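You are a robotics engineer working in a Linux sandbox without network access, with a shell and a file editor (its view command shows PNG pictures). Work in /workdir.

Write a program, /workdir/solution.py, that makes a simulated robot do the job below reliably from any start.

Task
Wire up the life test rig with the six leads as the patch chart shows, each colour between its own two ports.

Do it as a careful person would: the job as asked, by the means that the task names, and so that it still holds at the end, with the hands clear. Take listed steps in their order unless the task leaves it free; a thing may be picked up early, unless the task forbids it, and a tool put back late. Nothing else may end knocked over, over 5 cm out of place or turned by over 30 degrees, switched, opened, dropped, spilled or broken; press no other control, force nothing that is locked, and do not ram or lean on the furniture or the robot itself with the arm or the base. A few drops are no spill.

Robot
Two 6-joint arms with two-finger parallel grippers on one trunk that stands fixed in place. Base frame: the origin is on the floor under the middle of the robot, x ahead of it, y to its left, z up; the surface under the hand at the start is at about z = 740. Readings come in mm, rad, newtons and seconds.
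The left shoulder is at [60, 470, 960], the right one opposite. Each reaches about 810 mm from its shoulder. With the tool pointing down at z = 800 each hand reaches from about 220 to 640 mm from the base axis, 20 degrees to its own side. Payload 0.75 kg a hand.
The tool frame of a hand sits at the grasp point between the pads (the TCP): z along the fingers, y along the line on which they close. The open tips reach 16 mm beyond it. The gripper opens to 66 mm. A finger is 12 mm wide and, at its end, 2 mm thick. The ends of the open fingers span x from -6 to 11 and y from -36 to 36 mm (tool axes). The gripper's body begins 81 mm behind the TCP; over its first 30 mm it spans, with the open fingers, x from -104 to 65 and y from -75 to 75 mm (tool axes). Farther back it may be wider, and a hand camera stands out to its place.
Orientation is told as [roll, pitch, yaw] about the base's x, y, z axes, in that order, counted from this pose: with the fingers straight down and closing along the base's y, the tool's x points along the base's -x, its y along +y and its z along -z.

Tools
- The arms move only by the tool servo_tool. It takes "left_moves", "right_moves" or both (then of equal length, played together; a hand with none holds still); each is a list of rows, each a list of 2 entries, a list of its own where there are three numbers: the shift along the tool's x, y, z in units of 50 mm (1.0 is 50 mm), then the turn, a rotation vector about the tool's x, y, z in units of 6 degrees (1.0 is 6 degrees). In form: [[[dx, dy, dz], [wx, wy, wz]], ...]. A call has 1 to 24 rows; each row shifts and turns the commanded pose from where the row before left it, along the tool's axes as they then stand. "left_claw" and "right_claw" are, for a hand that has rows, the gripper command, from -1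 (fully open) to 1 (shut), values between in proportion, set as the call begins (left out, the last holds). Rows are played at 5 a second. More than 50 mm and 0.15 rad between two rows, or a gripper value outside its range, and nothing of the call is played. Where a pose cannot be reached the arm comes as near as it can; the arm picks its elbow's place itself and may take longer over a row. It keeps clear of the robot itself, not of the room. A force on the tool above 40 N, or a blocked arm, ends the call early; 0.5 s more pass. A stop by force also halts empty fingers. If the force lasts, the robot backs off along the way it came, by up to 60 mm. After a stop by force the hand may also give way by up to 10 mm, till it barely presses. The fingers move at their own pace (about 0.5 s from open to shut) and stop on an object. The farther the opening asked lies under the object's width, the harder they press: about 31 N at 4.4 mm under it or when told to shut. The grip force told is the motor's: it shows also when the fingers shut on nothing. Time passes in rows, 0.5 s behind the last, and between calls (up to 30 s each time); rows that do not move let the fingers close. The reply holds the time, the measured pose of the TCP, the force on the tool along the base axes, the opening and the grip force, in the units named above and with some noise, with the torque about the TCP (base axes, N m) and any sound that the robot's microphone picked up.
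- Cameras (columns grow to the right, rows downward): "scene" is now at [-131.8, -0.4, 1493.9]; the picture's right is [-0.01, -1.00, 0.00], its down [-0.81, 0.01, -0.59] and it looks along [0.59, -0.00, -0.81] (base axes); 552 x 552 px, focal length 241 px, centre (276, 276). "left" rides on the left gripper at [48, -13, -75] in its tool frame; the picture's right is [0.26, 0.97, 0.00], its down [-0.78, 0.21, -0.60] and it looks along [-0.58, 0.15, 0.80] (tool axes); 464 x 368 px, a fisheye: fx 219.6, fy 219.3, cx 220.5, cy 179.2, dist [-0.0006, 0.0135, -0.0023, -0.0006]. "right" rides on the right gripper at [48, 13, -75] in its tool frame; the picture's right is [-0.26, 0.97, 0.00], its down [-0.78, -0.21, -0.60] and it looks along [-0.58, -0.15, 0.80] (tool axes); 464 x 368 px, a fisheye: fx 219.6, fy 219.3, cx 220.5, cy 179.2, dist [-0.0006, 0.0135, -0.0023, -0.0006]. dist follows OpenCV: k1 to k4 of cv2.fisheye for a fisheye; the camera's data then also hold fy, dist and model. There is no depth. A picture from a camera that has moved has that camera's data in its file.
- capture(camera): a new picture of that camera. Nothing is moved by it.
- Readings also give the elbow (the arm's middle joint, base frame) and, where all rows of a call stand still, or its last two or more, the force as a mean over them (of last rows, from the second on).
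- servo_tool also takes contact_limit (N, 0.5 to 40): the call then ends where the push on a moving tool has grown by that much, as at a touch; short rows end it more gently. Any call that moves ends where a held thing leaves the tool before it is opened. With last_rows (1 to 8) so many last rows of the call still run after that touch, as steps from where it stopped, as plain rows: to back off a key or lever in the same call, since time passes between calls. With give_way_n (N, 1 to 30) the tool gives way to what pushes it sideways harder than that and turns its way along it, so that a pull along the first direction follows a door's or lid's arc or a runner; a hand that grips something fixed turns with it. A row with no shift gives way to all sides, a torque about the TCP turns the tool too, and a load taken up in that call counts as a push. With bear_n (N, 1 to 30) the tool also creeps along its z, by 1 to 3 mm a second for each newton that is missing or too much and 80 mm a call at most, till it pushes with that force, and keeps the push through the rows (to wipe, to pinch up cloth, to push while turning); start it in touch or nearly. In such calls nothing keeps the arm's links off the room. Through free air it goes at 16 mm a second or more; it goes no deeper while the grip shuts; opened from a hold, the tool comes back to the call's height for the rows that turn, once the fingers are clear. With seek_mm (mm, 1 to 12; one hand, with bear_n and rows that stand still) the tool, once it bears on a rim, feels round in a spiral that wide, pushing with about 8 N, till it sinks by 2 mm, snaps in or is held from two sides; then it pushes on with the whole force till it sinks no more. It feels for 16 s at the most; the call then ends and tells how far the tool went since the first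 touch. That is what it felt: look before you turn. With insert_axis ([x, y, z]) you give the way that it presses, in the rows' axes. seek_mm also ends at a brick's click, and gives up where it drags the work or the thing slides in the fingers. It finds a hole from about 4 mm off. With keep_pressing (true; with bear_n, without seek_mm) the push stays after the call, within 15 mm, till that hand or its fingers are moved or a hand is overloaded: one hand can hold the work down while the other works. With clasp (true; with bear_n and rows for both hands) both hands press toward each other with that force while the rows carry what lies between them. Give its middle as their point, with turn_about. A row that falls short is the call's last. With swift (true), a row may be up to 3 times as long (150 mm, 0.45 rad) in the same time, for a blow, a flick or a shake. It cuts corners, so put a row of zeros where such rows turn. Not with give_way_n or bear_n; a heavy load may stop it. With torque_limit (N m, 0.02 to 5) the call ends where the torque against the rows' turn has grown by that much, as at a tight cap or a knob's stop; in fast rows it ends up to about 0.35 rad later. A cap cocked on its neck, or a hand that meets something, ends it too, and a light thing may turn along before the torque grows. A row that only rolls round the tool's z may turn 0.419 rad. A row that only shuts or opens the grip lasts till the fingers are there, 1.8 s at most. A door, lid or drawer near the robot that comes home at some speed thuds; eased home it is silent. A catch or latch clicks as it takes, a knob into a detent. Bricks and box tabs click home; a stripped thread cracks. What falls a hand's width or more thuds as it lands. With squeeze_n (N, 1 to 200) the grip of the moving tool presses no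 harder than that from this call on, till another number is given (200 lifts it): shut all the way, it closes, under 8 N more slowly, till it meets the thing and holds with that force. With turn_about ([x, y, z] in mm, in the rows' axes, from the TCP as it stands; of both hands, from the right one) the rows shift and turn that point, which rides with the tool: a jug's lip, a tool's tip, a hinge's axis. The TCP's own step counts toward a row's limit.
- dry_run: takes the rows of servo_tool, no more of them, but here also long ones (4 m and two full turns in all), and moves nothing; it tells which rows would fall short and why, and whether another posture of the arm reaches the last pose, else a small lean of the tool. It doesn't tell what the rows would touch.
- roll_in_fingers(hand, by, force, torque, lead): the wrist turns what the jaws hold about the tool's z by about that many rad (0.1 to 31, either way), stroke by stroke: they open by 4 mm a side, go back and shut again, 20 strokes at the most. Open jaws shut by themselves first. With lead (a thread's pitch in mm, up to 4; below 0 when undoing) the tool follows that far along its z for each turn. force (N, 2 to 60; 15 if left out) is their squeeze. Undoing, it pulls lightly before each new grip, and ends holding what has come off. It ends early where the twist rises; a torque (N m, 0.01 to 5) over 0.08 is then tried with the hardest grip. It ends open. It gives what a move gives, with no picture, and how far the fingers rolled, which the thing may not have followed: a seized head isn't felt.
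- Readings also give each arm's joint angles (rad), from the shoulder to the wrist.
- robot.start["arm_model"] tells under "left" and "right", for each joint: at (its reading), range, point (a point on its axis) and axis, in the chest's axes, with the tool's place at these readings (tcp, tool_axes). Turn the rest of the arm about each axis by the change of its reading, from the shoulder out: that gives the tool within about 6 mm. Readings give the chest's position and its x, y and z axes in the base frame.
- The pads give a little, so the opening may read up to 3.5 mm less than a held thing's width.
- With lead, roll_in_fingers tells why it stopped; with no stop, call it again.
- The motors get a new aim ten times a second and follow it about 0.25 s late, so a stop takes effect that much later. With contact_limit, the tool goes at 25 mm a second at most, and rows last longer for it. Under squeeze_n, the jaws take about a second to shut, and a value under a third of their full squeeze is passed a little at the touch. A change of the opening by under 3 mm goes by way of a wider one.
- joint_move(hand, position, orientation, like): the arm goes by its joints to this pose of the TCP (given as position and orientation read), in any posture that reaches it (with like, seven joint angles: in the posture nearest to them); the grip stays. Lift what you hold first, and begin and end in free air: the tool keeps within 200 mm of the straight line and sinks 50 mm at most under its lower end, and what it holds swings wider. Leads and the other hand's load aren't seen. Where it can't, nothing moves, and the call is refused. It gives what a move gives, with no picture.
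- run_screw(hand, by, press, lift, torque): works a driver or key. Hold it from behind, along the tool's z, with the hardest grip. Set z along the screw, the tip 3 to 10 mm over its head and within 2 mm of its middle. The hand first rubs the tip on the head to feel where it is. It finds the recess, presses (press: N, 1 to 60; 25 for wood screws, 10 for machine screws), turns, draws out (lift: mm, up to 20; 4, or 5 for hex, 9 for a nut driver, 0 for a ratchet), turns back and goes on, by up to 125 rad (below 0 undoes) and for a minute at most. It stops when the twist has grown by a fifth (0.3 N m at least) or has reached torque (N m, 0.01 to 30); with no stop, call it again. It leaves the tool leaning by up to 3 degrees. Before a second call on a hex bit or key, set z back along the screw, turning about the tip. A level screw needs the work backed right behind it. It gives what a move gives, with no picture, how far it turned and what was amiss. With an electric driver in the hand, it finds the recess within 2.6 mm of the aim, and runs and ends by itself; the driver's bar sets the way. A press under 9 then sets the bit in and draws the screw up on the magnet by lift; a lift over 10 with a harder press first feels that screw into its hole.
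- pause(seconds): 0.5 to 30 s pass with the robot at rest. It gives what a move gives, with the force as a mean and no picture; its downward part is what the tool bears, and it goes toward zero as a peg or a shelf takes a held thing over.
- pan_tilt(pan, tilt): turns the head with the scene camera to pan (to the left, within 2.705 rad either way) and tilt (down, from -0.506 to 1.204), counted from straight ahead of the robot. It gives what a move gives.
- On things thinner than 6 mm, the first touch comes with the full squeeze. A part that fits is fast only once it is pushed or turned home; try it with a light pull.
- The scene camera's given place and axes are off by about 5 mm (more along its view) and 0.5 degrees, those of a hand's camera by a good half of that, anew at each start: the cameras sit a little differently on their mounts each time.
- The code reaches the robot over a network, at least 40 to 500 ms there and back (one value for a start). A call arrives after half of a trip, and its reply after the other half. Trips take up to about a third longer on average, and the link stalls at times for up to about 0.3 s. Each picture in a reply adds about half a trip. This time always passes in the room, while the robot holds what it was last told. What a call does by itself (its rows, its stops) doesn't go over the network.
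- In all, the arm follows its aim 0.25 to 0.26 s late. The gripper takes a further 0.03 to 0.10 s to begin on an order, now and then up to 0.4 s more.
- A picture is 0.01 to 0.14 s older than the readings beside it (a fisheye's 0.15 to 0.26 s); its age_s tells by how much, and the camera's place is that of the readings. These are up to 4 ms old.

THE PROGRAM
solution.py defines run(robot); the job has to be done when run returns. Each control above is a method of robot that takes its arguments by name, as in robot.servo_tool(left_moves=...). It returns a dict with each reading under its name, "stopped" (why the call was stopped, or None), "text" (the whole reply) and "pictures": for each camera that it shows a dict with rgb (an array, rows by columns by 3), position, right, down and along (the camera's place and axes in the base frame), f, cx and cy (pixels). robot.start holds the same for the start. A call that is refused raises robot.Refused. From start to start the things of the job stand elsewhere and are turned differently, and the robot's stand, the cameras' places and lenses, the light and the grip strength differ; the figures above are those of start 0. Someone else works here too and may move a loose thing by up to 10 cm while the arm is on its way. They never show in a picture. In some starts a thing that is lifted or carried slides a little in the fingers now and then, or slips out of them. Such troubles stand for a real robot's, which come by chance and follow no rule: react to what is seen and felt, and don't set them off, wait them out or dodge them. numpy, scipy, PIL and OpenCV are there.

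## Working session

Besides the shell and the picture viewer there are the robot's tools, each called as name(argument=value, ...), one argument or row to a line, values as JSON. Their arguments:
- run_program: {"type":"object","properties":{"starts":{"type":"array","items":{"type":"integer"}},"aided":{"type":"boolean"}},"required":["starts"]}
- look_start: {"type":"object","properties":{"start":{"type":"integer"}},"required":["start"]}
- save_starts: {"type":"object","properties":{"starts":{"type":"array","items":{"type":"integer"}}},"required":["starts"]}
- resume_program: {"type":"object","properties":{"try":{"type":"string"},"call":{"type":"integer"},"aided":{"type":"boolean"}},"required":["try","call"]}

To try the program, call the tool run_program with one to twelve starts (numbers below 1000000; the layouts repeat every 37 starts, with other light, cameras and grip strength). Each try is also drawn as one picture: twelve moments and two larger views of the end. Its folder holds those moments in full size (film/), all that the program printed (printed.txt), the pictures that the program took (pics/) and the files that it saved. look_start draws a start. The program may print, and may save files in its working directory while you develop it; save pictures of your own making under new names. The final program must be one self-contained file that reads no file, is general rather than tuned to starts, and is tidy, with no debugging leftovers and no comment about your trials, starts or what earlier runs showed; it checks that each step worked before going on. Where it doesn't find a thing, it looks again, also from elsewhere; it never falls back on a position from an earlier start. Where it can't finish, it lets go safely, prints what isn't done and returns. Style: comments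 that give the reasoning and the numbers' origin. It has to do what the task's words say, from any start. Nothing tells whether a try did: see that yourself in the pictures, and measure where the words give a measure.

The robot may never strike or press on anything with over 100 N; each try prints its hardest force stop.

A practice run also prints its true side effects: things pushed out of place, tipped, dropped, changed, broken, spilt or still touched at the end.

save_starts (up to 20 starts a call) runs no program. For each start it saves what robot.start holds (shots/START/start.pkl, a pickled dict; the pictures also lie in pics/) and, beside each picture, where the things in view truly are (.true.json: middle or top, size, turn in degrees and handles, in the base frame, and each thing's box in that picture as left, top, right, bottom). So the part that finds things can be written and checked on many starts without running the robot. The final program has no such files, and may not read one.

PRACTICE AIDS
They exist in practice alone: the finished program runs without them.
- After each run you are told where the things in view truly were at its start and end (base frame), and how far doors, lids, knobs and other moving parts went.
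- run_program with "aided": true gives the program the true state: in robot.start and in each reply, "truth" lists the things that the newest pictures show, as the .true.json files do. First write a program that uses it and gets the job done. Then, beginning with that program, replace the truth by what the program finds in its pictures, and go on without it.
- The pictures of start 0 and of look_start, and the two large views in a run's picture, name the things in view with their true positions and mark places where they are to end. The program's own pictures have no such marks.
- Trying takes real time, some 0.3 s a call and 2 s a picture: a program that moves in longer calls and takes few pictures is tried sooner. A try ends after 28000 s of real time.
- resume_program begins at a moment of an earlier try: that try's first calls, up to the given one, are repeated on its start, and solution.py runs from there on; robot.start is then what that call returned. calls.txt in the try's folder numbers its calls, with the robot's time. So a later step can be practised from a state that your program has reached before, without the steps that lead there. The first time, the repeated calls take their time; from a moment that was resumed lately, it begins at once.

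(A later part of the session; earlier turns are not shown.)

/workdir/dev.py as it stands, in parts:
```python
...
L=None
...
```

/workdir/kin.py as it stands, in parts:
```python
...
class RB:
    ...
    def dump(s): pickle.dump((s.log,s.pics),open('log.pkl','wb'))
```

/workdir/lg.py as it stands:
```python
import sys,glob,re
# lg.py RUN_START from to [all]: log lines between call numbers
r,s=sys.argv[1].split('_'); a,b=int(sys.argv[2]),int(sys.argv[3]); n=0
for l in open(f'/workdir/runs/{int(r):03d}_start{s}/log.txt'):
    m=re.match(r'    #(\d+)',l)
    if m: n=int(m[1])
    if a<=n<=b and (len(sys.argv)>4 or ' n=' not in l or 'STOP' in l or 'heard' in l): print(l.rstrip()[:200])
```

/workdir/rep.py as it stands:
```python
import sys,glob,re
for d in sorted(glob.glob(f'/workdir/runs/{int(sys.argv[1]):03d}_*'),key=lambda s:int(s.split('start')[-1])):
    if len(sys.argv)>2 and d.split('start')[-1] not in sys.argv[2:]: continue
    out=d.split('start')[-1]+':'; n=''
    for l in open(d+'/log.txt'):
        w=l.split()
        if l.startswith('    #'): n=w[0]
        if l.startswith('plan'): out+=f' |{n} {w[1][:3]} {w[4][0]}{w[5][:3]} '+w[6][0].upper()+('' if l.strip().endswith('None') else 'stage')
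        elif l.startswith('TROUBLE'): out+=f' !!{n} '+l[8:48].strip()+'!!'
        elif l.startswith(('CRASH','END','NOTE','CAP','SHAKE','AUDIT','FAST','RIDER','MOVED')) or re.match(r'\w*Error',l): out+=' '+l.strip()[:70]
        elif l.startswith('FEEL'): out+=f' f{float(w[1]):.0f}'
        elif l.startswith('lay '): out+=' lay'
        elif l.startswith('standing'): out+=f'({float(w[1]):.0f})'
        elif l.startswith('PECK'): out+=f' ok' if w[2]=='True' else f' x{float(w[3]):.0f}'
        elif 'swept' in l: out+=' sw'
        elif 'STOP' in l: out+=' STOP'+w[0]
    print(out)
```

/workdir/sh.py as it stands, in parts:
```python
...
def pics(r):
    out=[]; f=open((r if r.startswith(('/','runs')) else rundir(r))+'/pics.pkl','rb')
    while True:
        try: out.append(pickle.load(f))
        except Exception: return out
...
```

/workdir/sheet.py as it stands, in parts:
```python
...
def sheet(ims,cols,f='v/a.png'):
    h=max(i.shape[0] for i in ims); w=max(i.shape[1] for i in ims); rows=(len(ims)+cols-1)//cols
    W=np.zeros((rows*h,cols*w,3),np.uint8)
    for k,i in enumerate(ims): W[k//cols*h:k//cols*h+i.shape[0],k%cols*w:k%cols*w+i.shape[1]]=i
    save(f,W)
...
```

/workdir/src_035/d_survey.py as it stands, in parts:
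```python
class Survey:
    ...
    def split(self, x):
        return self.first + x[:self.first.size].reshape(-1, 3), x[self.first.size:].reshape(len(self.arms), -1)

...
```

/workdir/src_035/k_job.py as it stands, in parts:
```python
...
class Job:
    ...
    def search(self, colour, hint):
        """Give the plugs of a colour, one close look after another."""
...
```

```bash
cd /workdir; cat > cl.sh <<'E'
awk '/^    #.* pic /{p=p" p"$3; next} /^    #/{f=$0; sub(/.*F /,"F ",f); sub(/ op [0-9.]+/,"",f); next} {print $0, " <", f, p; f=""; p=""}' runs/$1/log.txt | cut -c1-170
E
sh cl.sh 041_start74
```

```text
VARIANT 0  <  
sight goal (-0.66 1.86 -0.18) tip (24.1 -0.47 27.6) -0.09 4.12 off (1.05 0.75 -12.0)  < F (-11.0 -8.0 5.0)    p0
standing 2.52  <  
wiggle 6 3 (0.83 0.53 -10.7)   < F (0.00 0.00 -9.0)   
sight goal (-0.72 1.55 0.31) tip (24.4 -0.46 27.8) -0.09 4.01 off (0.93 0.93 -11.4)  < F (3.0 3.0 -8.0)    p1
standing 3.05  <  
wiggle 9 5 (0.69 1.27 -10.0)   < F (-1.00 -1.00 -12.0)   
sight goal (0.02 2.37 0.44) tip (23.8 -0.11 28.1) -0.12 3.99 off (0.72 0.73 -9.8)  < F (-1.00 -1.00 -11.0)    p2
standing 4.59  <  
wiggle 12 5 (7.9 4.3 9.9)   < F (6.0 4.0 -6.0)   
sight goal (1.20 3.2 0.25) tip (27.4 -0.23 23.2) 0.09 4.34 off (1.08 3.8 11.6)  < F (6.0 4.0 -6.0)    p3
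  straighten  <  
  miss (7.4 1.30) 12.82  < F (2.00 -0.00 4.0)    p4
  miss (1.02 -3.0) 5.86  < F (5.0 3.0 -4.0)   
  miss (0.49 0.69) 9.03  < F (6.0 3.0 -3.0)   
  entry (-5.6 1.91 -0.81) -7.00  < F (-1.00 -2.00 5.0)   
swept 3 (3.9 2.18 -5.5)  < F (-22.0 -18.0 11.0)   
  miss (-1.30 -5.5) -5.43  < F (20.0 12.0 0.00)    p5 p6
  miss (-1.90 -1.21) 7.28  < F (2.00 2.00 -1.00)   
  miss (2.50 0.19) 14.78  < F (7.0 4.0 -1.00)   
  miss (-0.82 0.48) 9.73  < F (6.0 4.0 -2.00)   
  entry (0.75 7.5 -1.03) -7.00  < F (-4.0 -4.0 5.0)   
swept 9 (20.6 -18.9 -1.21)  < F (-11.0 -2.00 7.0)   
  miss (5.6 7.3) -0.72  < F (2.00 -2.00 5.0)    p7 p8
  miss (-0.94 2.65) 7.58  < F (7.0 4.0 -2.00)   
  miss (0.85 -0.43) 7.90  < F (8.0 5.0 -2.00)   
  entry (-1.30 -6.5 -0.97) -7.00  < F (-2.00 -3.0 6.0)   
swept 6 (-14.3 11.4 -0.38)  < F (2.00 -0.00 5.0)   
  miss (-20.2 13.6) -0.94  < F (-7.0 6.0 7.0)    p9 p10
  miss (0.61 -2.30) 12.26  < F (6.0 4.0 2.00)   
  miss (-0.61 1.22) 15.05  < F (5.0 2.00 1.00)   
  entry (4.5 -0.09 -0.49) -7.00  < F (-2.00 -2.00 5.0)   
swept 9 (-24.6 -24.6 -0.71)  < F (15.0 10.0 2.00)   
sight goal (1.06 4.1 -0.40) tip (24.4 -0.59 26.4) -0.06 4.15 off (7.4 -4.6 -1.39)  < F (-14.0 -10.0 9.0)    p11 p12
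  miss (6.7 -15.7) -1.39  <  
  miss (-1.07 2.79) 9.96  < F (8.0 5.0 -2.00)   
  miss (0.22 -1.19) 7.90  < F (4.0 2.00 -3.0)   
  entry (0.00 10.1 -1.37) -7.00  < F (-9.0 -8.0 10.0)   
sight goal (0.91 4.2 -0.38) tip (24.3 -1.04 26.4) -0.06 3.80 off (0.23 9.6 -1.26)  < F (-9.0 -8.0 10.0)    p13
FEEL -3.26  <  
sight goal (0.91 4.2 -0.38) tip (25.1 -0.45 23.3) -0.15 3.77 off (-2.75 10.2 -0.13)  <  
  straighten  <  
  few marks 2  < F (-1.00 0.00 3.0)    p14
  miss (13.5 5.1) 15.46  <  
  miss (-0.06 -0.94) 2.45  < F (4.0 1.00 -2.00)   
  miss (-0.25 -1.28) 3.30  < F (12.0 3.0 -4.0)   
  miss (0.60 -1.25) 5.24  < F (5.0 2.00 -2.00)   
  miss (-0.60 -0.41) 2.69  < F (9.0 1.00 -2.00)   
  miss (-0.12 0.72) 3.02  < F (11.0 3.0 -2.00)   
  entry (1.55 0.93 -1.02) -7.00  < F (-9.0 -4.0 8.0)   
  push 6.00 (1.90 0.78 -1.49)   < F (-13.0 -5.0 14.0)   
  push 9.00 (2.70 0.57 -1.91)   < F (-7.0 -2.00 15.0)   
  push 12.00 (3.8 0.76 -2.88)   < F (-8.0 -2.00 20.0)   
  push 15.00 (4.7 1.03 -4.2)   < F (0.00 1.00 21.0)   
  push 15 (5.1 1.24 -4.4)   < F (7.0 3.0 21.0)   
PECK 0 False 4.42 seen (1.41 1.14 -1.02) (0.00 0.00 0.00) 0  <  
  few marks 3  < F (-6.0 -2.00 3.0)    p15
sight goal (1.40 2.01 -1.13) tip (27.3 -0.59 22.5) -0.06 3.92 off (3.2 1.56 -3.2)  <  
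standing 12.70  <  
TRUTH open [[[607.00 -152.00 817.00] -28.00 53]] off (3.4 2.07 -3.1)  < F (-9.0 -2.00 1.00)    p16
TRUTH left [[[607.00 -151.00 817.00] -29.00 53]] off (-26.3 -1.02 37.1)  < F (16.0 6.0 -5.0)    p17
END 2 t 451.00 cpu 9.43  < F (10.0 -0.00 2.00)    p18
```

```bash
cd /workdir && python - <<'E'
from sh import pics
import cv2,numpy as np
from sheet import sheet
P=pics('41_74'); ims=[]
for i in range(2,18):
    r=cv2.imdecode(P[i]['rgb'],1)[20:200,110:330][::-1,::-1]
    im=cv2.resize(r,None,fx=1.7,fy=1.7,interpolation=cv2.INTER_CUBIC); im=(255*(im/255.)**0.7).astype(np.uint8)
    cv2.putText(im,str(i),(5,14),0,0.5,(255,255,0),2); ims.append(im)
sheet(ims,4)
E
```

```text
(no output)
```

View /workdir/v/a.png

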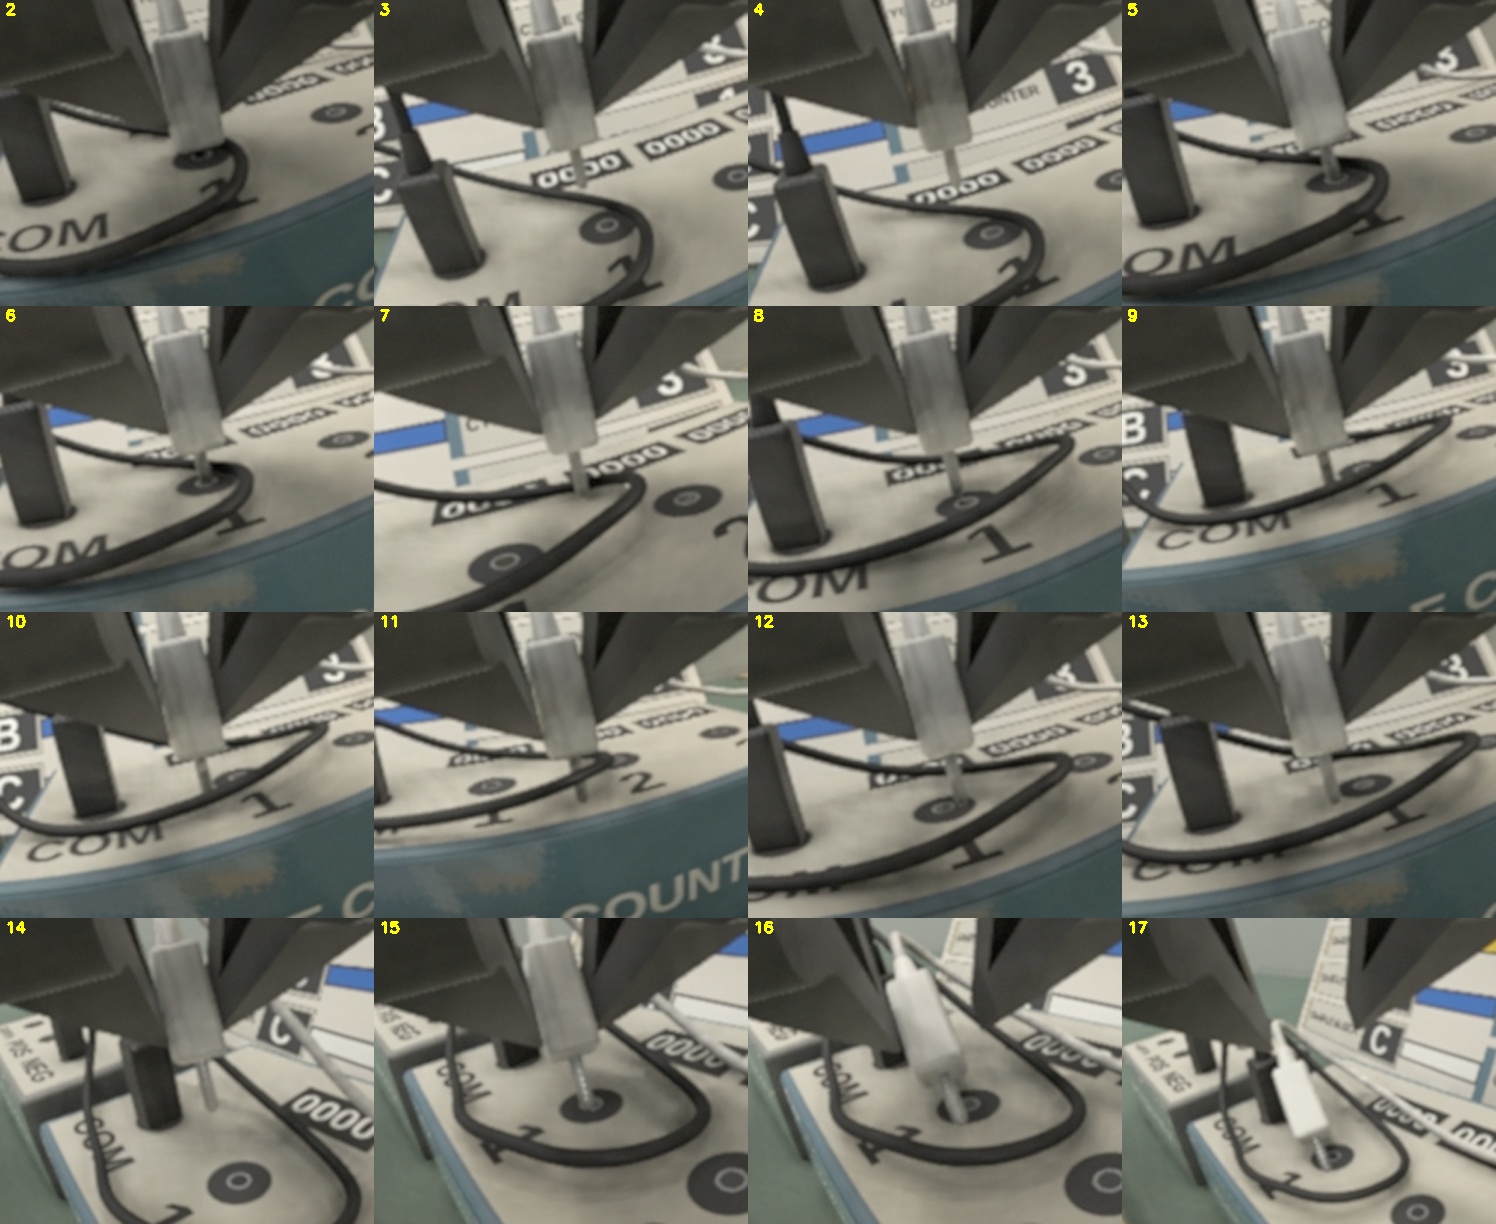

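```bash
cd /workdir && python rep.py 35 61 92 89 151 60 | cut -c1-2300
```

```text
60: |#43 bla bNEG Rstage |#68 bla bNEG Lstage |#94 bla bNEG L f1 x0 ok |#136 bla cCOM Lstage |#155 bla cCOM L f1 ok |#186 whi c1 R f-0 x12 STOP#233 sw sw sw f2 ok |#269 whi sC Rstage |#287 whi sC R f-1 ok |#321 yel c2 Lstage |#349 yel c2 R f-0 ok |#386 yel sA R f1 ok |#422 blu c3 Lstage |#449 blu c3 Rstage |#480 blu c3 R f-0 ok |#518 blu sB R f1 ok |#555 red bPOS L f7 f7 sw sw sw f-11 x0 x2 x9 sw f-13 x-0 x0 x0 f-1 x0 !!#690 the plug does not go in!! lay |#706 red bPOS L f-6 x1 x2 x5 f-9 x3 x5 f-5 x12 !!#828 the plug sits askew in the fingers!! lay |#846 red bPOS L f0 x0 x1 ok |#895 red sFEE Lstage |#914 red sFEE L f0 ok |#952 gre bEAR Rstage |#976 gre bEAR Lstage |#1001 gre bEAR L f0 ok |#1039 gre sEAR L f1 ok END 12 t 1912.40 cpu 158.56
61: |#46 bla bNEG Rstage |#71 bla bNEG Lstage |#97 bla bNEG L f-1 ok |#132 bla cCOM Lstage |#151 bla cCOM L f-1 x2 ok |#193 whi c1 R f-1 ok |#228 whi sC R !!#231 the plug lies otherwise than it seemed!! |#236 whi sC R f-3 ok STOP#263 |#270 yel c2 Lstage |#297 yel c2 Rstage |#322 yel c2 R f-1 ok |#359 yel sA Rstage |#378 yel sA R f-2 ok |#421 blu c3 Lstage |#448 blu c3 Rstage |#473 blu c3 R f-2 STOP#507 ok |#517 blu sB R !!#520 the plug lies otherwise than it seemed!! |#526 blu sB R !!#536 the plug lies otherwise than it seemed!! |#542 blu sB R !!#545 the plug lies otherwise than it seemed!! |#550 blu sB R !!#553 the plug lies otherwise than it seemed!! |#558 blu sB R f-4 x19 !!#597 the plug does not go in!! lay STOP#602 |#611 red bPOS L f-0 ok |#648 red sFEE Lstage |#667 red sFEE L f-1 ok |#703 gre bEAR Rstage |#730 gre bEAR Lstage |#755 gre bEAR L f0 ok |#789 gre sEAR L f-1 ok |#827 blu sB Rstage |#847 blu sB R f-1 ok END 12 t 1426.60 cpu 159.87
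89: |#42 bla bNEG Rstage |#69 bla bNEG Lstage |#93 bla bNEG L f0 ok |#128 bla cCOM Lstage |#147 bla cCOM Lstage |#166 bla cCOM Lstage |#185 bla cCOM Lstage |#204 bla cCOM L !!#208 the plug lies otherwise than it seemed!! |#213 bla cCOM Lstage |#236 bla cCOM Lstage |#255 bla cCOM Lstage |#273 bla cCOM Lstage |#294 whi c1 R f-2 x10 sw sw sw f-1 ok |#373 whi sC Rstage |#392 whi sC R f0 ok |#425 yel c2 Lstage |#450 yel c2 Rstage |#476 yel c2 R f-1 ok |#512 yel sA R f-3 ok |#545 blu c3 Lstage |#570 blu c3 Rstage |#597 blu c3 R f0 ok |#646 blu sB Rstage |#665 blu sB R f1 ok !!#696 no plug to be had!! !!#697 no plug to be had!! !!#698 no plug to be had!! !!#699 no plug to be had!! !!#700 no plug to be had!! |#704 gre bEAR Rstage |#729 gre bEAR Lstage |#754 gre bEAR L f1 ok |#797 gre sEAR Lstage |#816 gre sEAR L f0 ok |#853 bla cCOM Lstage |#872 bla cCOM L f1 ok STOP#908 !!#940 no plug to be had!! !!#941 no plug to be had!! !!#942 no plug to be had!! !!#943 no plug to be had!! !!#944 no plug to be had!! !!#946 no plug to be had!! !!#947 no plug to be had!! !!#948 no plug to be had!! !!#949 no plug to be had!! !!#950 no plug to be had!! END 10 t 1681.00 cpu 176.27
92: |#43 bla bNEG Rstage |#70 bla bNEG Lstage |#95 bla bNEG L f-1 ok !!#135 no plug to be had!! !!#140 no plug to be had!! !!#145 no plug to be had!! !!#150 no plug to be had!! !!#155 no plug to be had!! |#160 whi c1 R !!#183 the fingers do not get down beside the p!! |#189 whi c1 R !!#200 the plug lies otherwise than it seemed!! |#205 whi c1 R !!#228 the fingers do not get down beside the p!! |#234 whi c1 R !!#237 the plug lies otherwise than it seemed!! |#242 whi c1 R !!#265 the fingers do not get down beside the p!! |#271 yel c2 Lstage |#296 yel c2 Rstage |#321 yel c2 R f-2 ok |#359 yel sA Rstage |#378 yel sA R f-2 ok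 STOP#404 |#410 blu c3 Lstage |#435 blu c3 Rstage |#460 blu c3 R f0 ok |#501 blu sB R f0 ok |#537 red bPOS L f-1 ok |#570 red sFEE L f-1 ok |#606 gre bEAR Rstage |#633 gre bEAR Lstage |#657 gre bEAR L f1 ok |#698 gre sEAR L !!#709 the plug sits askew in the fingers!! lay |#720 gre sEAR L f-0 ok |#756 bla cCOM Lstage |#775 bla cCOM Lstage |#794 bla cCOM L !!#809 the plug sits askew in the fingers!! lay |#821 bla cCOM L f-1 ok |#862 whi c1 R f0 ok |#903 whi sC Rstage |#921 whi sC R !!#924 the plug lies otherwise than it seemed!! |#929 whi sC R !!#932 the plug lies otherwise than it seemed!! |#937 whi sC R !!#940 the plug lies otherwise than it seemed!! |#945 whi sC R !!#948 the plug lies otherwise than it seemed!! |#953 whi sC R !!#956 the plug lies otherwise than it seemed!! |#962 whi sC R !!#965 the plug lies otherwise than it seemed!! |#970 whi sC R !!#973 the plug lies otherwise than it seemed!! |#978 whi sC R !!#981 the plug lies otherwise than it seemed!! |#986 whi sC R !!#989 the plug lies otherwise than it seemed!! |#994 whi sC R !!#997 the plug lies otherwise than it seemed!! END 11 t 1747.70 cpu 186.71
151: |#42 bla bNEG Rstage |#68 bla bNEG Lstage |#93 bla bNEG L f-1 ok |#129 bla cCOM Lstage |#148 bla cCOM L f-1 ok !!#187 no plug to be had!! !!#198 no plug to be had!! !!#209 no plug to be had!! |#214 whi c1 Rstage !!#253 no plug to be had!! !!#267 no plug to be had!! |#272 yel c2 Lstage RIDER 3605.80 |#307 yel c2 Rstage |#333 yel c2 R f-1 ok STOP#371 |#375 yel sA R f0 ok |#408 blu c3 Lstage |#433 blu c3 Rstage |#459 blu c3 R !!#477 the plug is gone!! |#482 blu c3 R f1 ok STOP#519 |#523 blu sB R f0 ok |#556 red bPOS Lstage |#582 red bPOS L f-1 ok |#618 red sFEE Lstage |#638 red sFEE L f-1 ok |#672 gre bEAR Rstage |#698 gre bEAR Lstage |#722 gre bEAR L f-0 ok |#759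 gre sEAR L f-2 ok |#798 whi c1 R f-0 ok |#839 whi sC Rstage |#857 whi sC Rstage |#880 whi sC Rstage |#898 whi sC Rstage |#916 whi sC R f-0 ok END 12 t 1533.40 cpu 177.18
```

```bash
cd /workdir && for d in runs/035_*; do awk -v d=${d##*start} '/^    #/{n=$1; if($0~/STOP/) s=n} /^plan/{c=$2} /^gaps/{g=$0} /^touch/{z=$4; sub(/\)/,"",z); if(z+0>=5) printf "%s %s %s z=%s laststop %s %s\n", d,n,c,z,s,g}' $d/log.txt; done
```

```text
114 #676 green z=11.5 laststop  gaps (inf inf) (inf 1.50) True
114 #683 green z=11.5 laststop  gaps (inf inf) (inf 1.50) True
114 #690 green z=11.1 laststop  gaps (inf inf) (inf 1.50) False
118 #291 yellow z=11.0 laststop #178 gaps (inf inf) (inf inf) False
118 #446 blue z=11.1 laststop #178 gaps (inf inf) (inf inf) False
118 #453 blue z=10.9 laststop #178 gaps (inf inf) (inf inf) False
118 #460 blue z=11.1 laststop #178 gaps (inf inf) (inf inf) False
118 #467 blue z=10.2 laststop #178 gaps (inf inf) (inf inf) False
118 #492 blue z=13.0 laststop #178 gaps (inf inf) (inf inf) False
118 #737 green z=6.2 laststop #178 gaps (inf inf) (inf inf) False
118 #751 green z=11.9 laststop #178 gaps (inf inf) (inf inf) False
118 #766 green z=11.5 laststop #178 gaps (inf inf) (inf inf) False
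118 #773 green z=11.7 laststop #178 gaps (inf inf) (inf inf) False
118 #780 green z=13.0 laststop #178 gaps (inf inf) (inf inf) False
118 #787 green z=12.3 laststop #178 gaps (inf inf) (inf inf) False
118 #799 green z=11.9 laststop #178 gaps (inf inf) (inf inf) False
118 #806 green z=11.2 laststop #178 gaps (inf inf) (inf inf) False
118 #813 green z=12.1 laststop #178 gaps (inf inf) (inf inf) False
118 #820 green z=11.1 laststop #178 gaps (inf inf) (inf inf) False
118 #832 green z=10.4 laststop #178 gaps (inf inf) (inf inf) False
118 #839 green z=11.3 laststop #178 gaps (inf inf) (inf inf) False
118 #846 green z=12.2 laststop #178 gaps (inf inf) (inf inf) False
118 #853 green z=10.4 laststop #178 gaps (inf inf) (inf inf) False
118 #865 green z=11.9 laststop #178 gaps (inf inf) (inf inf) False
118 #872 green z=12.3 laststop #178 gaps (inf inf) (inf inf) False
118 #879 green z=13.2 laststop #178 gaps (inf inf) (inf inf) False
118 #886 green z=12.0 laststop #178 gaps (inf inf) (inf inf) False
118 #899 green z=12.7 laststop #178 gaps (inf inf) (inf inf) False
118 #906 green z=13.2 laststop #178 gaps (inf inf) (inf inf) False
118 #921 green z=12.4 laststop #178 gaps (inf inf) (inf inf) False
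118 #928 green z=11.6 laststop #178 gaps (inf inf) (inf inf) False
118 #935 green z=12.0 laststop #178 gaps (inf inf) (inf inf) False
118 #942 green z=10.9 laststop #178 gaps (inf inf) (inf inf) False
118 #954 green z=11.3 laststop #178 gaps (inf inf) (inf inf) False
118 #961 green z=11.9 laststop #178 gaps (inf inf) (inf inf) False
118 #968 green z=12.2 laststop #178 gaps (inf inf) (inf inf) False
118 #975 green z=11.3 laststop #178 gaps (inf inf) (inf inf) False
118 #987 green z=11.6 laststop #178 gaps (inf inf) (inf inf) False
118 #994 green z=11.4 laststop #178 gaps (inf inf) (inf inf) False
118 #1001 green z=10.7 laststop #178 gaps (inf inf) (inf inf) False
118 #1008 green z=10.8 laststop #178 gaps (inf inf) (inf inf) False
118 #1020 green z=10.6 laststop #178 gaps (inf inf) (inf inf) False
118 #1027 green z=11.8 laststop #178 gaps (inf inf) (inf inf) False
118 #1034 green z=11.9 laststop #178 gaps (inf inf) (inf inf) False
118 #1041 green z=9.9 laststop #178 gaps (inf inf) (inf inf) False
118 #1054 green z=10.9 laststop #178 gaps (inf inf) (inf inf) False
118 #1061 green z=11.4 laststop #178 gaps (inf inf) (inf inf) False
118 #1068 green z=12.3 laststop #178 gaps (inf inf) (inf inf) False
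118 #1075 green z=11.9 laststop #178 gaps (inf inf) (inf inf) False
118 #1087 green z=11.7 laststop #178 gaps (inf inf) (inf inf) False
118 #1094 green z=10.7 laststop #178 gaps (inf inf) (inf inf) False
118 #1101 green z=12.0 laststop #178 gaps (inf inf) (inf inf) False
118 #1108 green z=11.9 laststop #178 gaps (inf inf) (inf inf) False
118 #1120 green z=12.4 laststop #178 gaps (inf inf) (inf inf) False
118 #1127 green z=11.5 laststop #178 gaps (inf inf) (inf inf) False
118 #1134 green z=12.2 laststop #178 gaps (inf inf) (inf inf) False
118 #1141 green z=10.9 laststop #178 gaps (inf inf) (inf inf) False
118 #1153 green z=12.3 laststop #178 gaps (inf inf) (inf inf) False
118 #1160 green z=10.5 laststop #178 gaps (inf inf) (inf inf) False
118 #1167 green z=12.0 laststop #178 gaps (inf inf) (inf inf) False
118 #1174 green z=11.2 laststop #178 gaps (inf inf) (inf inf) False
118 #1186 green z=11.7 laststop #178 gaps (inf inf) (inf inf) False
122 #289 yellow z=5.4 laststop #264 gaps (inf inf) (inf inf) False
122 #407 blue z=10.3 laststop #264 gaps (inf inf) (inf inf) False
122 #539 red z=10.9 laststop #264 gaps (1.50 inf) (1.50 inf) True
122 #546 red z=11.7 laststop #264 gaps (inf inf) (1.50 inf) True
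122 #802 green z=13.4 laststop #264 gaps (inf inf) (inf inf) False
122 #809 green z=13.1 laststop #264 gaps (inf inf) (inf inf) False
122 #816 green z=11.6 laststop #264 gaps (inf inf) (inf inf) False
122 #823 green z=13.1 laststop #264 gaps (inf inf) (inf inf) False
122 #837 green z=6.1 laststop #264 gaps (inf inf) (inf inf) False
122 #862 green z=13.3 laststop #264 gaps (inf inf) (inf inf) False
122 #869 green z=14.5 laststop #264 gaps (inf inf) (inf inf) False
122 #876 green z=10.8 laststop #264 gaps (inf inf) (inf inf) False
122 #883 green z=11.9 laststop #264 gaps (inf inf) (inf inf) False
122 #896 green z=5.5 laststop #264 gaps (inf inf) (inf inf) False
122 #908 green z=5.2 laststop #264 gaps (inf inf) (inf inf) False
122 #922 green z=14.6 laststop #264 gaps (inf inf) (inf inf) False
122 #929 green z=13.7 laststop #264 gaps (inf inf) (inf inf) False
122 #936 green z=14.7 laststop #264 gaps (inf inf) (inf inf) False
122 #943 green z=12.4 laststop #264 gaps (inf inf) (inf inf) False
122 #957 green z=6.5 laststop #264 gaps (inf inf) (inf inf) False
122 #1032 green z=11.0 laststop #264 gaps (inf inf) (inf inf) False
151 #466 blue z=11.0 laststop #371 gaps (inf inf) (inf inf) False
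151 #473 blue z=10.8 laststop #371 gaps (inf inf) (inf inf) False
151 #851 white z=15.7 laststop #519 gaps (inf inf) (inf inf) False
151 #869 white z=13.2 laststop #519 gaps (inf inf) (inf inf) False
151 #892 white z=13.4 laststop #519 gaps (inf inf) (inf inf) False
151 #910 white z=12.1 laststop #519 gaps (inf inf) (inf inf) False
59 #382 blue z=5.1 laststop #267 gaps (inf inf) (inf inf) False
59 #448 blue z=11.4 laststop #267 gaps (inf inf) (inf inf) False
59 #586 green z=5.9 laststop #267 gaps (inf inf) (inf inf) False
59 #596 green z=6.7 laststop #267 gaps (inf inf) (inf inf) False
60 #281 white z=12.1 laststop #233 gaps (inf inf) (inf inf) False
60 #341 yellow z=6.3 laststop #233 gaps (inf inf) (inf inf) False
60 #455 blue z=10.5 laststop #233 gaps (inf inf) (inf inf) False
60 #700 red z=10.9 laststop #233 gaps (inf 1.50) (inf 1.50) True
60 #970 green z=10.1 laststop #233 gaps (inf inf) (inf inf) False
61 #532 blue z=11.4 laststop #507 gaps (inf inf) (inf inf) False
61 #603 blue z=9.3 laststop #602 gaps (inf inf) (inf inf) False
74 #306 blue z=16.2 laststop #292 gaps (1.50 inf) (1.50 inf) True
74 #313 blue z=16.2 laststop #292 gaps (1.50 inf) (1.50 inf) True
74 #320 blue z=17.0 laststop #292 gaps (1.50 inf) (1.50 inf) True
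74 #327 blue z=11.9 laststop #292 gaps (1.50 inf) (1.50 inf) True
74 #340 blue z=16.3 laststop #292 gaps (4.5 inf) (5.5 inf) True
74 #347 blue z=10.8 laststop #292 gaps (5.5 inf) (5.5 inf) True
74 #354 blue z=13.3 laststop #292 gaps (7.5 inf) (5.5 inf) True
74 #591 green z=12.8 laststop #469 gaps (6.5 inf) (6.5 inf) True
87 #643 red z=12.8 laststop #626 gaps (inf inf) (inf inf) False
89 #225 black z=11.6 laststop  gaps (inf inf) (inf inf) False
89 #267 black z=12.7 laststop  gaps (inf inf) (inf inf) False
89 #878 black z=12.1 laststop  gaps (inf inf) (inf inf) False
92 #625 green z=5.4 laststop #404 gaps (inf inf) (inf inf) False
92 #915 white z=12.9 laststop #404 gaps (inf inf) (inf inf) False
```

```bash
cd /workdir && python lg.py 35_118 742 775 all | cut -c1-120; python lg.py 35_118 176 181 all | cut -c1-250
```

```text
    #742 [1368.1] r n=2 (282 -489 1024) F (-1.00 0.00 -6.0) op 26.80
    #743 [1371.6] l n=13 (352 165 893) F (2.00 -2.00 5.0) op 65.70
    #744 [1372.6] l n=1 (352 166 891) F (2.00 -1.00 5.0) op 65.70
    #745 pic 140 left inspect
inspect left (318 179 746) [[(310 181) 1.05 0.97]]
plan green lead in battery EARTH left (310 181) 1.05 0.65 0.00 None
    #746 [1377.2] l n=11 (310 170 803) F (1.00 -2.00 5.0) op 26.90
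    #747 [1378.2] l n=1 (309 171 802) F (0.00 0.00 5.0) op 26.90
    #748 pic 141 left hover
hover [[(2.66 -3.5) 0.03 0.84]]
gaps (inf inf) (inf inf) False
    #749 [1380.0] l n=2 (309 171 783) F (-4.0 9.0 5.0) op 26.90
    #750 [1381.2] l n=2 (311 168 770) F (-6.0 8.0 6.0) op 26.90
    #751 [1382.1] l n=1 (311 168 770) F (5.0 -10.0 -7.0) op 26.90
touch (-4.7 -1.82 11.9)
    #752 [1383.5] l n=3 (312 170 808) F (4.0 -8.0 -6.0) op 26.90
    #753 [1384.6] l n=1 (313 171 807) F (-2.00 2.00 3.0) op 26.90
    #754 [1385.6] l n=1 (313 171 807) F (-2.00 4.0 4.0) op 26.90
    #755 pic 142 left hover
hover []
TROUBLE the plug is gone
== green
    #756 [1392.0] l n=24 (285 508 1021) F (8.0 1.00 1.00) op 26.90
    #757 pic 143 scene
scene green [[(310 179) 1.01 0.93] [(282 93) -1.70 0.63] [(232 -202) -1.58 0.51]]
    #758 [1397.2] l n=15 (341 167 884) F (2.00 -1.00 3.0) op 65.80
    #759 [1398.2] l n=1 (341 167 883) F (1.00 -1.00 4.0) op 65.80
    #760 pic 144 left inspect
inspect left (310 179 746) [[(310 181) 1.05 0.97] [(279 94) -1.75 0.32]]
plan green lead in battery EARTH left (310 181) 1.05 0.65 0.00 None
    #761 [1402.8] l n=11 (307 170 802) F (2.00 -2.00 4.0) op 26.80
    #762 [1403.8] l n=1 (306 171 801) F (2.00 -3.0 3.0) op 26.80
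    #763 pic 145 left hover
hover [[(0.51 -1.99) 0.01 0.91]]
gaps (inf inf) (inf inf) False
    #764 [1405.6] l n=2 (306 169 783) F (-4.0 11.0 5.0) op 26.80
    #765 [1406.8] l n=2 (309 168 770) F (-6.0 10.0 4.0) op 26.80
    #766 [1407.8] l n=1 (308 167 770) F (3.0 -4.0 -6.0) op 26.80
touch (-4.3 -1.83 11.5)
    #767 [1409.2] l n=3 (309 168 809) F (5.0 -12.0 -7.0) op 26.80
    #768 [1410.2] l n=1 (312 168 809) F (-3.0 5.0 4.0) op 26.80
    #769 [1411.2] l n=1 (312 168 808) F (-4.0 4.0 4.0) op 26.80
    #770 pic 146 left hover
hover []
gaps (inf inf) (inf inf) False
    #771 [1413.1] l n=2 (308 171 783) F (-0.00 0.00 4.0) op 26.80
    #772 [1414.3] l n=2 (309 173 770) F (-5.0 9.0 4.0) op 26.80
    #773 [1415.3] l n=1 (309 172 770) F (6.0 -10.0 -7.0) op 26.80
touch (0.16 -1.36 11.7)
    #774 [1416.8] l n=3 (307 169 809) F (5.0 -9.0 -7.0) op 26.80
    #775 [1417.8] l n=1 (309 170 810) F (-5.0 11.0 3.0) op 26.80
    #176 [342.8] l n=2 (432 -58 824) F (-7.0 9.0 18.0) op 11.80  [heard: snap]
  push 12.00 (-0.83 0.10 -13.6)
    #177 [344.0] l n=2 (432 -58 824) F (-13.0 18.0 27.0) op 11.80
  push 14.00 (-0.53 -0.14 -13.8)
PECK 0 True 13.76 seen (1.22 -0.03 -0.08) (0.00 0.00 0.00) 0
    #178 [345.0] l n=3 (434 -56 820) F (0.00 1.00 2.00) op 21.80 STOP stopped in row 2 (left hand): the force on the tool passed its limit at 40 N (the readings are from after the
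    #179 [346.8] l n=5 (401 -55 870) F (7.0 -16.0 -6.0) op 20.70
== white
    #180 [352.4] l n=23 (283 504 1015) F (4.0 0.00 -4.0) op 20.70
    #181 pic 37 scene
scene white [[(339 -369) 2.98 0.95] [(347 -332) 2.98 0.94] [(285 583) -3.11 0.70] [(341 625) -3.06 0.69] [(549 -376) -0.75 0.62]]
```

```bash
cd /workdir && python lg.py 35_61 514 560 | grep -v " pic " | cut -c1-170; python lg.py 35_92 918 933 | cut -c1-170;  python lg.py 35_92 157 206 | cut -c1-170
```

```text
scene blue [[(497 -327) -1.38 0.81]]
inspect right (497 -327 746) [[(499 -334) -1.25 0.91] [(500 -242) 1.22 0.36]]
plan blue lead in sample B right (499 -334) -1.25 0.65 0.00 None
hover [[(0.26 4.3) -0.19 0.73]]
TROUBLE the plug lies otherwise than it seemed
== blue
scene blue [[(497 -328) -1.36 0.80]]
inspect right (497 -328 746) [[(499 -334) -1.26 0.92]]
plan blue lead in sample B right (499 -334) -1.26 0.65 0.00 None
hover [[(-0.52 2.16) -0.14 0.86]]
gaps (inf inf) (inf inf) False
touch (-3.7 3.8 11.4)
hover [[(1.63 3.6) -0.17 0.57]]
TROUBLE the plug lies otherwise than it seemed
== blue
scene blue [[(497 -328) -1.35 0.79]]
inspect right (497 -328 746) [[(499 -334) -1.26 0.92] [(491 -262) -1.93 0.30]]
plan blue lead in sample B right (499 -334) -1.26 0.65 0.00 None
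hover [[(1.39 3.3) -0.18 0.80]]
TROUBLE the plug lies otherwise than it seemed
== blue
scene blue [[(497 -328) -1.35 0.80]]
inspect right (497 -328 746) [[(499 -333) -1.26 0.92] [(491 -263) -1.94 0.31]]
plan blue lead in sample B right (499 -333) -1.26 0.65 0.00 None
hover [[(-0.60 2.07) -0.14 0.85]]
TROUBLE the plug lies otherwise than it seemed
== blue
scene blue [[(497 -328) -1.36 0.80]]
inspect right (497 -328 746) [[(500 -334) -1.26 0.92]]
plan blue lead in sample B right (500 -334) -1.26 0.65 0.00 None
    #918 pic 192 scene laid
== white
    #921 pic 193 right inspect
inspect right (358 -330 746) [[(363 -326) -2.62 0.98] [(436 -282) -2.80 0.31]]
plan white lead in sample C right (363 -326) -2.62 0.65 0.00 None
    #924 pic 194 right hover
hover [[(0.18 1.99) 3.04 0.78]]
TROUBLE the plug lies otherwise than it seemed
== white
    #926 pic 195 scene
scene white [[(367 -329) -2.55 0.92] [(321 536) -2.98 0.68] [(434 617) -3.10 0.66] [(422 -289) -2.69 0.55] [(379 571) -2.91 0.54]]
    #929 pic 196 right inspect
inspect right (367 -329 746) [[(363 -326) -2.62 0.97]]
plan white lead in sample C right (363 -326) -2.62 0.65 0.00 None
    #932 pic 197 right hover
hover [[(0.57 3.2) 3.01 0.76]]
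TROUBLE the plug lies otherwise than it seemed
== white
    #157 pic 40 scene
scene white [[(432 -376) -2.78 0.93] [(422 -340) -2.97 0.91] [(323 537) -3.07 0.68] [(434 617) -3.10 0.64] [(585 -345) 0.05 0.64]]
    #160 pic 41 right inspect
inspect right (432 -376 746) [[(419 -338) -2.99 0.94] [(424 -374) -2.83 0.91] [(508 -328) -2.80 0.33]]
plan white lead in counter 1 right (419 -338) -2.99 0.65 0.00 None
    #163 pic 42 right hover
hover [[(1.93 3.4) 2.95 0.69]]
    #167 pic 43 right hover
hover [[(3.5 5.4) -2.94 0.94]]
    #171 pic 44 right hover
hover [[(5.0 4.0) 2.95 0.71]]
    #175 pic 45 right hover
hover [[(4.1 5.1) -2.95 0.94]]
    #179 pic 46 right hover
hover [[(5.9 5.2) 2.93 0.59]]
    #183 pic 47 right hover
hover [[(4.8 6.3) -2.94 0.93]]
TROUBLE the fingers do not get down beside the plug
== white
    #186 pic 48 scene
scene white [[(431 -376) -2.79 0.92] [(422 -340) -2.96 0.91] [(321 536) -3.00 0.68] [(585 -345) 0.03 0.62] [(434 616) -3.09 0.59]]
    #189 pic 49 right inspect
inspect right (431 -376 746) [[(419 -338) -2.99 0.94] [(425 -374) -2.84 0.91] [(507 -328) -2.81 0.36]]
plan white lead in counter 1 right (425 -374) -2.84 0.65 0.00 None
    #192 pic 50 right hover
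hover [[(1.21 2.66) 2.96 0.71]]
    #196 pic 51 right hover
hover [[(3.1 4.8) -2.95 0.90]]
    #200 pic 52 right hover
hover [[(3.2 3.4) 3.01 0.78]]
TROUBLE the plug lies otherwise than it seemed
== white
    #202 pic 53 scene
scene white [[(431 -376) -2.78 0.93] [(422 -340) -2.96 0.90] [(321 536) -2.99 0.67] [(585 -345) 0.03 0.63] [(434 617) -3.10 0.62]]
    #205 pic 54 right inspect
inspect right (431 -376 746) [[(419 -338) -2.99 0.94] [(425 -374) -2.84 0.91] [(508 -328) -2.81 0.38]]
plan white lead in counter 1 right (419 -338) -2.99 0.65 0.00 None
```

```bash
cd /workdir && python sh.py 0.85 4 35_92 42 194 35_61 48 109 35_92 28 29 35_151 40 41 42 43 44 45; python lg.py 35_92 128 141 | cut -c1-220;  python lg.py 35_151 176 215 | grep -v "^==" | cut -c1-200; python lg.py 35_61 228 232
```

```text
    #130 pic 29 left inspect
inspect left (458 310 746) [[(485 270) -1.07 0.37]]
    #132 pic 30 scene
scene black [[(469 289) 0.00 0.67]]
    #135 pic 31 left inspect
inspect left (469 289 746) []
TROUBLE no plug to be had
== black
    #137 pic 32 scene
scene black [[(471 288) -0.06 0.64]]
    #140 pic 33 left inspect
inspect left (471 288 746) []
TROUBLE no plug to be had
== black
    #178 pic 37 scene
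scene white [[(501 -233) -2.48 0.91] [(524 -264) -2.49 0.87] [(676 -146) 0.67 0.75] [(590 -160) 0.71 0.73] [(589 -208) -2.58 0.54]]
    #181 pic 38 right inspect
inspect right (501 -233 746) [[(501 -230) -2.48 0.47] [(522 -258) -2.59 0.42]]
    #184 pic 39 right inspect
inspect right (676 -146 746) []
    #187 pic 40 right inspect
inspect right (590 -160 746) [[(545 -245) -2.45 0.31] [(534 -202) -2.61 0.30]]
TROUBLE no plug to be had
    #189 pic 41 scene
scene white [[(501 -233) -2.48 0.91] [(523 -264) -2.49 0.86] [(679 -144) 0.70 0.76] [(590 -160) 0.71 0.74] [(588 -208) -2.58 0.53]]
    #192 pic 42 right inspect
inspect right (501 -233 746) [[(505 -228) -2.47 0.44] [(521 -258) -2.63 0.39]]
    #195 pic 43 right inspect
inspect right (679 -144 746) []
    #198 pic 44 right inspect
inspect right (590 -160 746) [[(545 -245) -2.45 0.30] [(533 -203) -2.60 0.29]]
TROUBLE no plug to be had
    #200 pic 45 scene
scene white [[(501 -233) -2.49 0.91] [(523 -263) -2.51 0.85] [(679 -144) 0.71 0.75] [(590 -160) 0.71 0.74] [(606 -199) 0.58 0.53]]
    #203 pic 46 right inspect
inspect right (501 -233 746) [[(503 -228) -2.48 0.44] [(521 -258) -2.60 0.43]]
    #206 pic 47 right inspect
inspect right (679 -144 746) []
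    #209 pic 48 right inspect
inspect right (590 -160 746) [[(545 -245) -2.45 0.30] [(534 -202) -2.61 0.30]]
TROUBLE no plug to be had
    #211 pic 49 scene
scene white [[(501 -233) -2.49 0.91] [(523 -264) -2.49 0.87] [(679 -144) 0.70 0.77] [(590 -160) 0.71 0.74] [(644 -169) -2.61 0.53]]
    #214 pic 50 right inspect
inspect right (501 -233 746) [[(500 -231) -2.50 0.83] [(524 -261) -2.49 0.60]]
staging 109.25
plan white lead in counter 1 right (500 -231) -2.50 0.17 0 [(489 -359) -1.31 right]
    #228 pic 46 right inspect
inspect right (373 -331 746) [[(395 -327) -2.58 0.92]]
plan white lead in sample C right (395 -327) -2.58 0.65 0.00 None
    #231 pic 47 right hover
hover [[(0.27 3.4) 2.95 0.69]]
TROUBLE the plug lies otherwise than it seemed
== white
```

View /workdir/v/a.png

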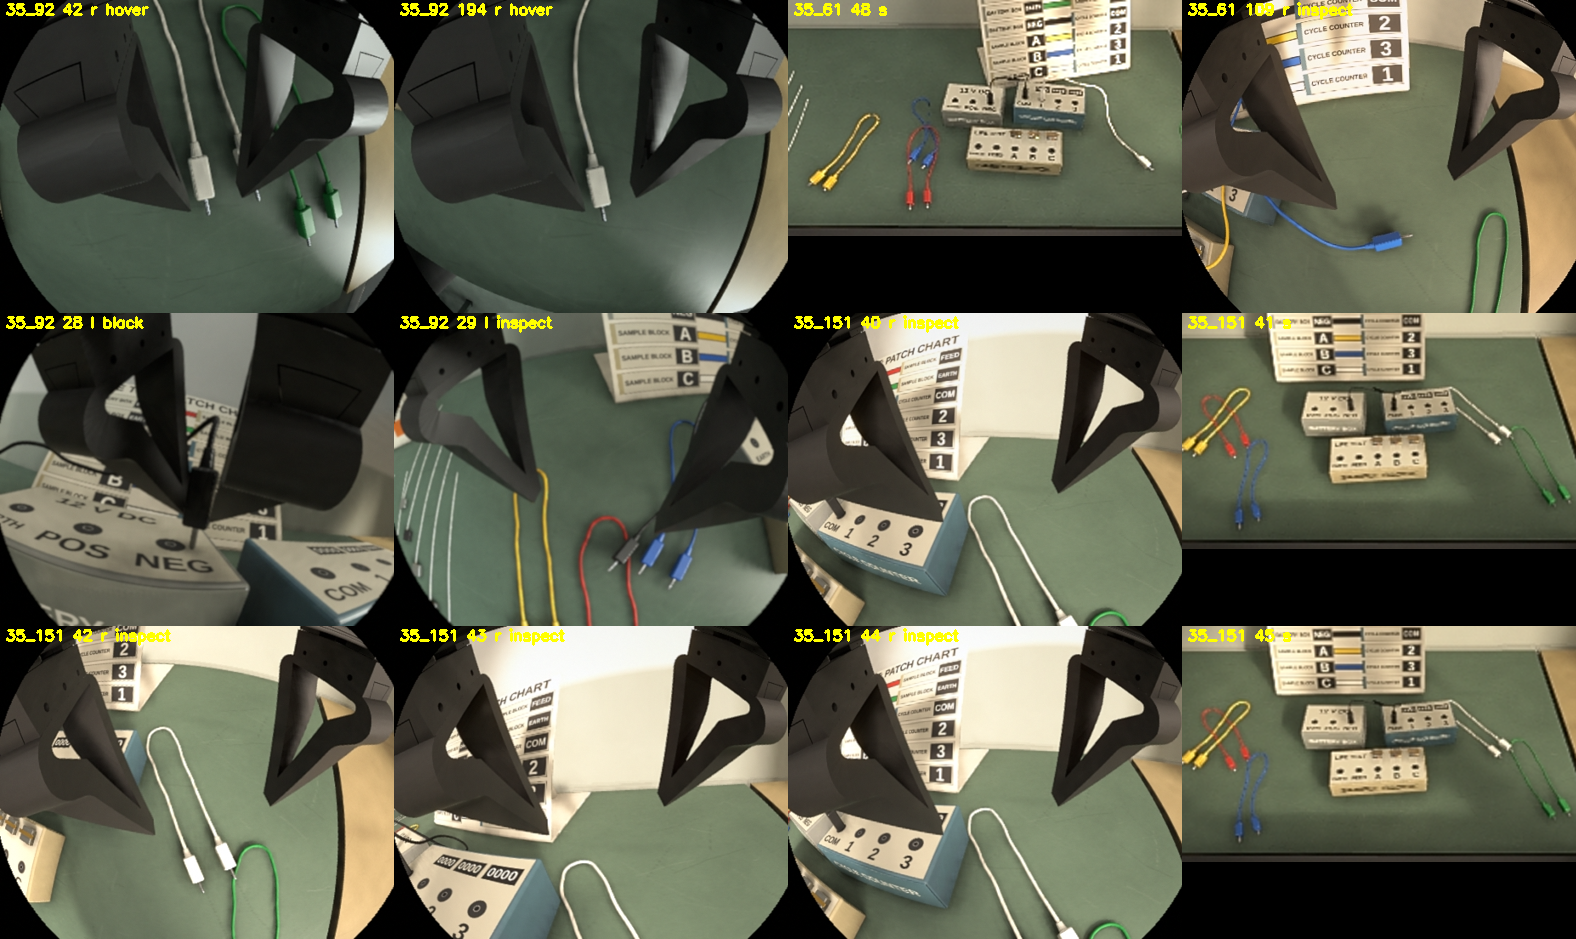

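```bash
cd /workdir && cat > mkdet.py <<'E'
# collects hover / inspect pictures with truth into det.pkl
import glob,re,pickle,numpy as np
from sh import pics
out=[]
for d in sorted(glob.glob('runs/03[25]_*')):
    P=pics(d); L=open(d+'/log.txt').read().split('\n'); colour=None; centre=None
    for i,l in enumerate(L):
        if l.startswith('== '): colour=l.split()[1]
        if l.startswith('plan'): centre=[float(x) for x in re.search(r'\(([^)]*)\)',l)[1].split()]
        m=re.match(r'    #(\d+) pic (\d+) (\w+) (hover|inspect)',l)
        if m:
            p=P[int(m[2])]
            if m[4]=='inspect': centre=[float(x) for x in re.search(r'\(([^)]*)\)',L[i+1])[1].split()][:2]
            T=[t for t in p['truth'] if t['name']==colour+' plug' and t['centre'][2]<757]
            out.append(dict(p=p,run=d[5:8]+'_'+d.split('start')[1],k=int(m[2]),kind=m[4],colour=colour,centre=centre,T=T))
pickle.dump(out,open('det.pkl','wb')); print(len(out)); print(out[0]['T'],out[0]['centre'])
E
python mkdet.py; cat t_plug.py | head -40
```

```text
1599
[{'name': 'black plug', 'centre': [460.0, -49.0, 746.0], 'size': [13.0, 13.0, 54.0], 'yaw': -63.0, 'tilt': 90, 'foot_top_z': [740.0, 753.0]}, {'name': 'black plug', 'centre': [477.0, -83.0, 746.0], 'size': [13.0, 13.0, 54.0], 'yaw': -63.0, 'tilt': 90, 'foot_top_z': [740.0, 753.0]}] [461.0, -49.0]
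from dev import *
B=mk(); PO=pickle.load(open('boxes.pkl','rb'))
for s in list(range(1,13)):
    p=pickle.load(open(f'runs/017_start{s}/log.pkl','rb'))[1][0]; V=View(p); t=time.time()
    for b,q in zip(B,PO[s]): b.pose=q
    be=Bench(B); be.chart=spot_chart(V,(B[1].pose+B[2].pose)/2)[1]; be.rebuild()
    G=Ground(V,(450,30),(260,600),be.solids); line=''
    for c in ['white','black','green','yellow']:
        f=G.plugs(c); T=[t for t in p['truth'] if t['name']==c+' plug']; line+=' '+c[:3]+':'
        for q in f[:3]:
            if T:
                t=min(T,key=lambda t:norm(q.place-t['centre'])); d=norm(q.place-t['centre']); a=np.degrees(wrap(q.angle-rad(t['yaw']-90)))
            else: d=99
            line+=' %.0f'%(100*q.score)+('(%d)'%(a) if d<22 else '[%d,%d]'%(*q.place[:2],))
    print(s,line)
from sh import *
for r,i,c in (('20_4',13,(270,-130)),('20_6',21,(400,-40)),('20_9',34,(325,-108)),('20_4',12,(460,90)),('20_4',15,(530,18))):
    p=dec(pics(r)[i]); V=View(p,*p['view'])
    for b,q in zip(B,p['boxes']): b.pose=q
    be.chart=p['chart']; be.rebuild()
    class A: sign=1 if p['cam']=='right' else -1; pose=lambda:p['pose']; reading=lambda n:p['state'][p['cam']+'_opening']
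    print(r,fmt([(x.place,x.angle,x.score) for x in Ground(V,c,(75,75),be.solids+[Fingers(A)]).plugs('black')]))
```

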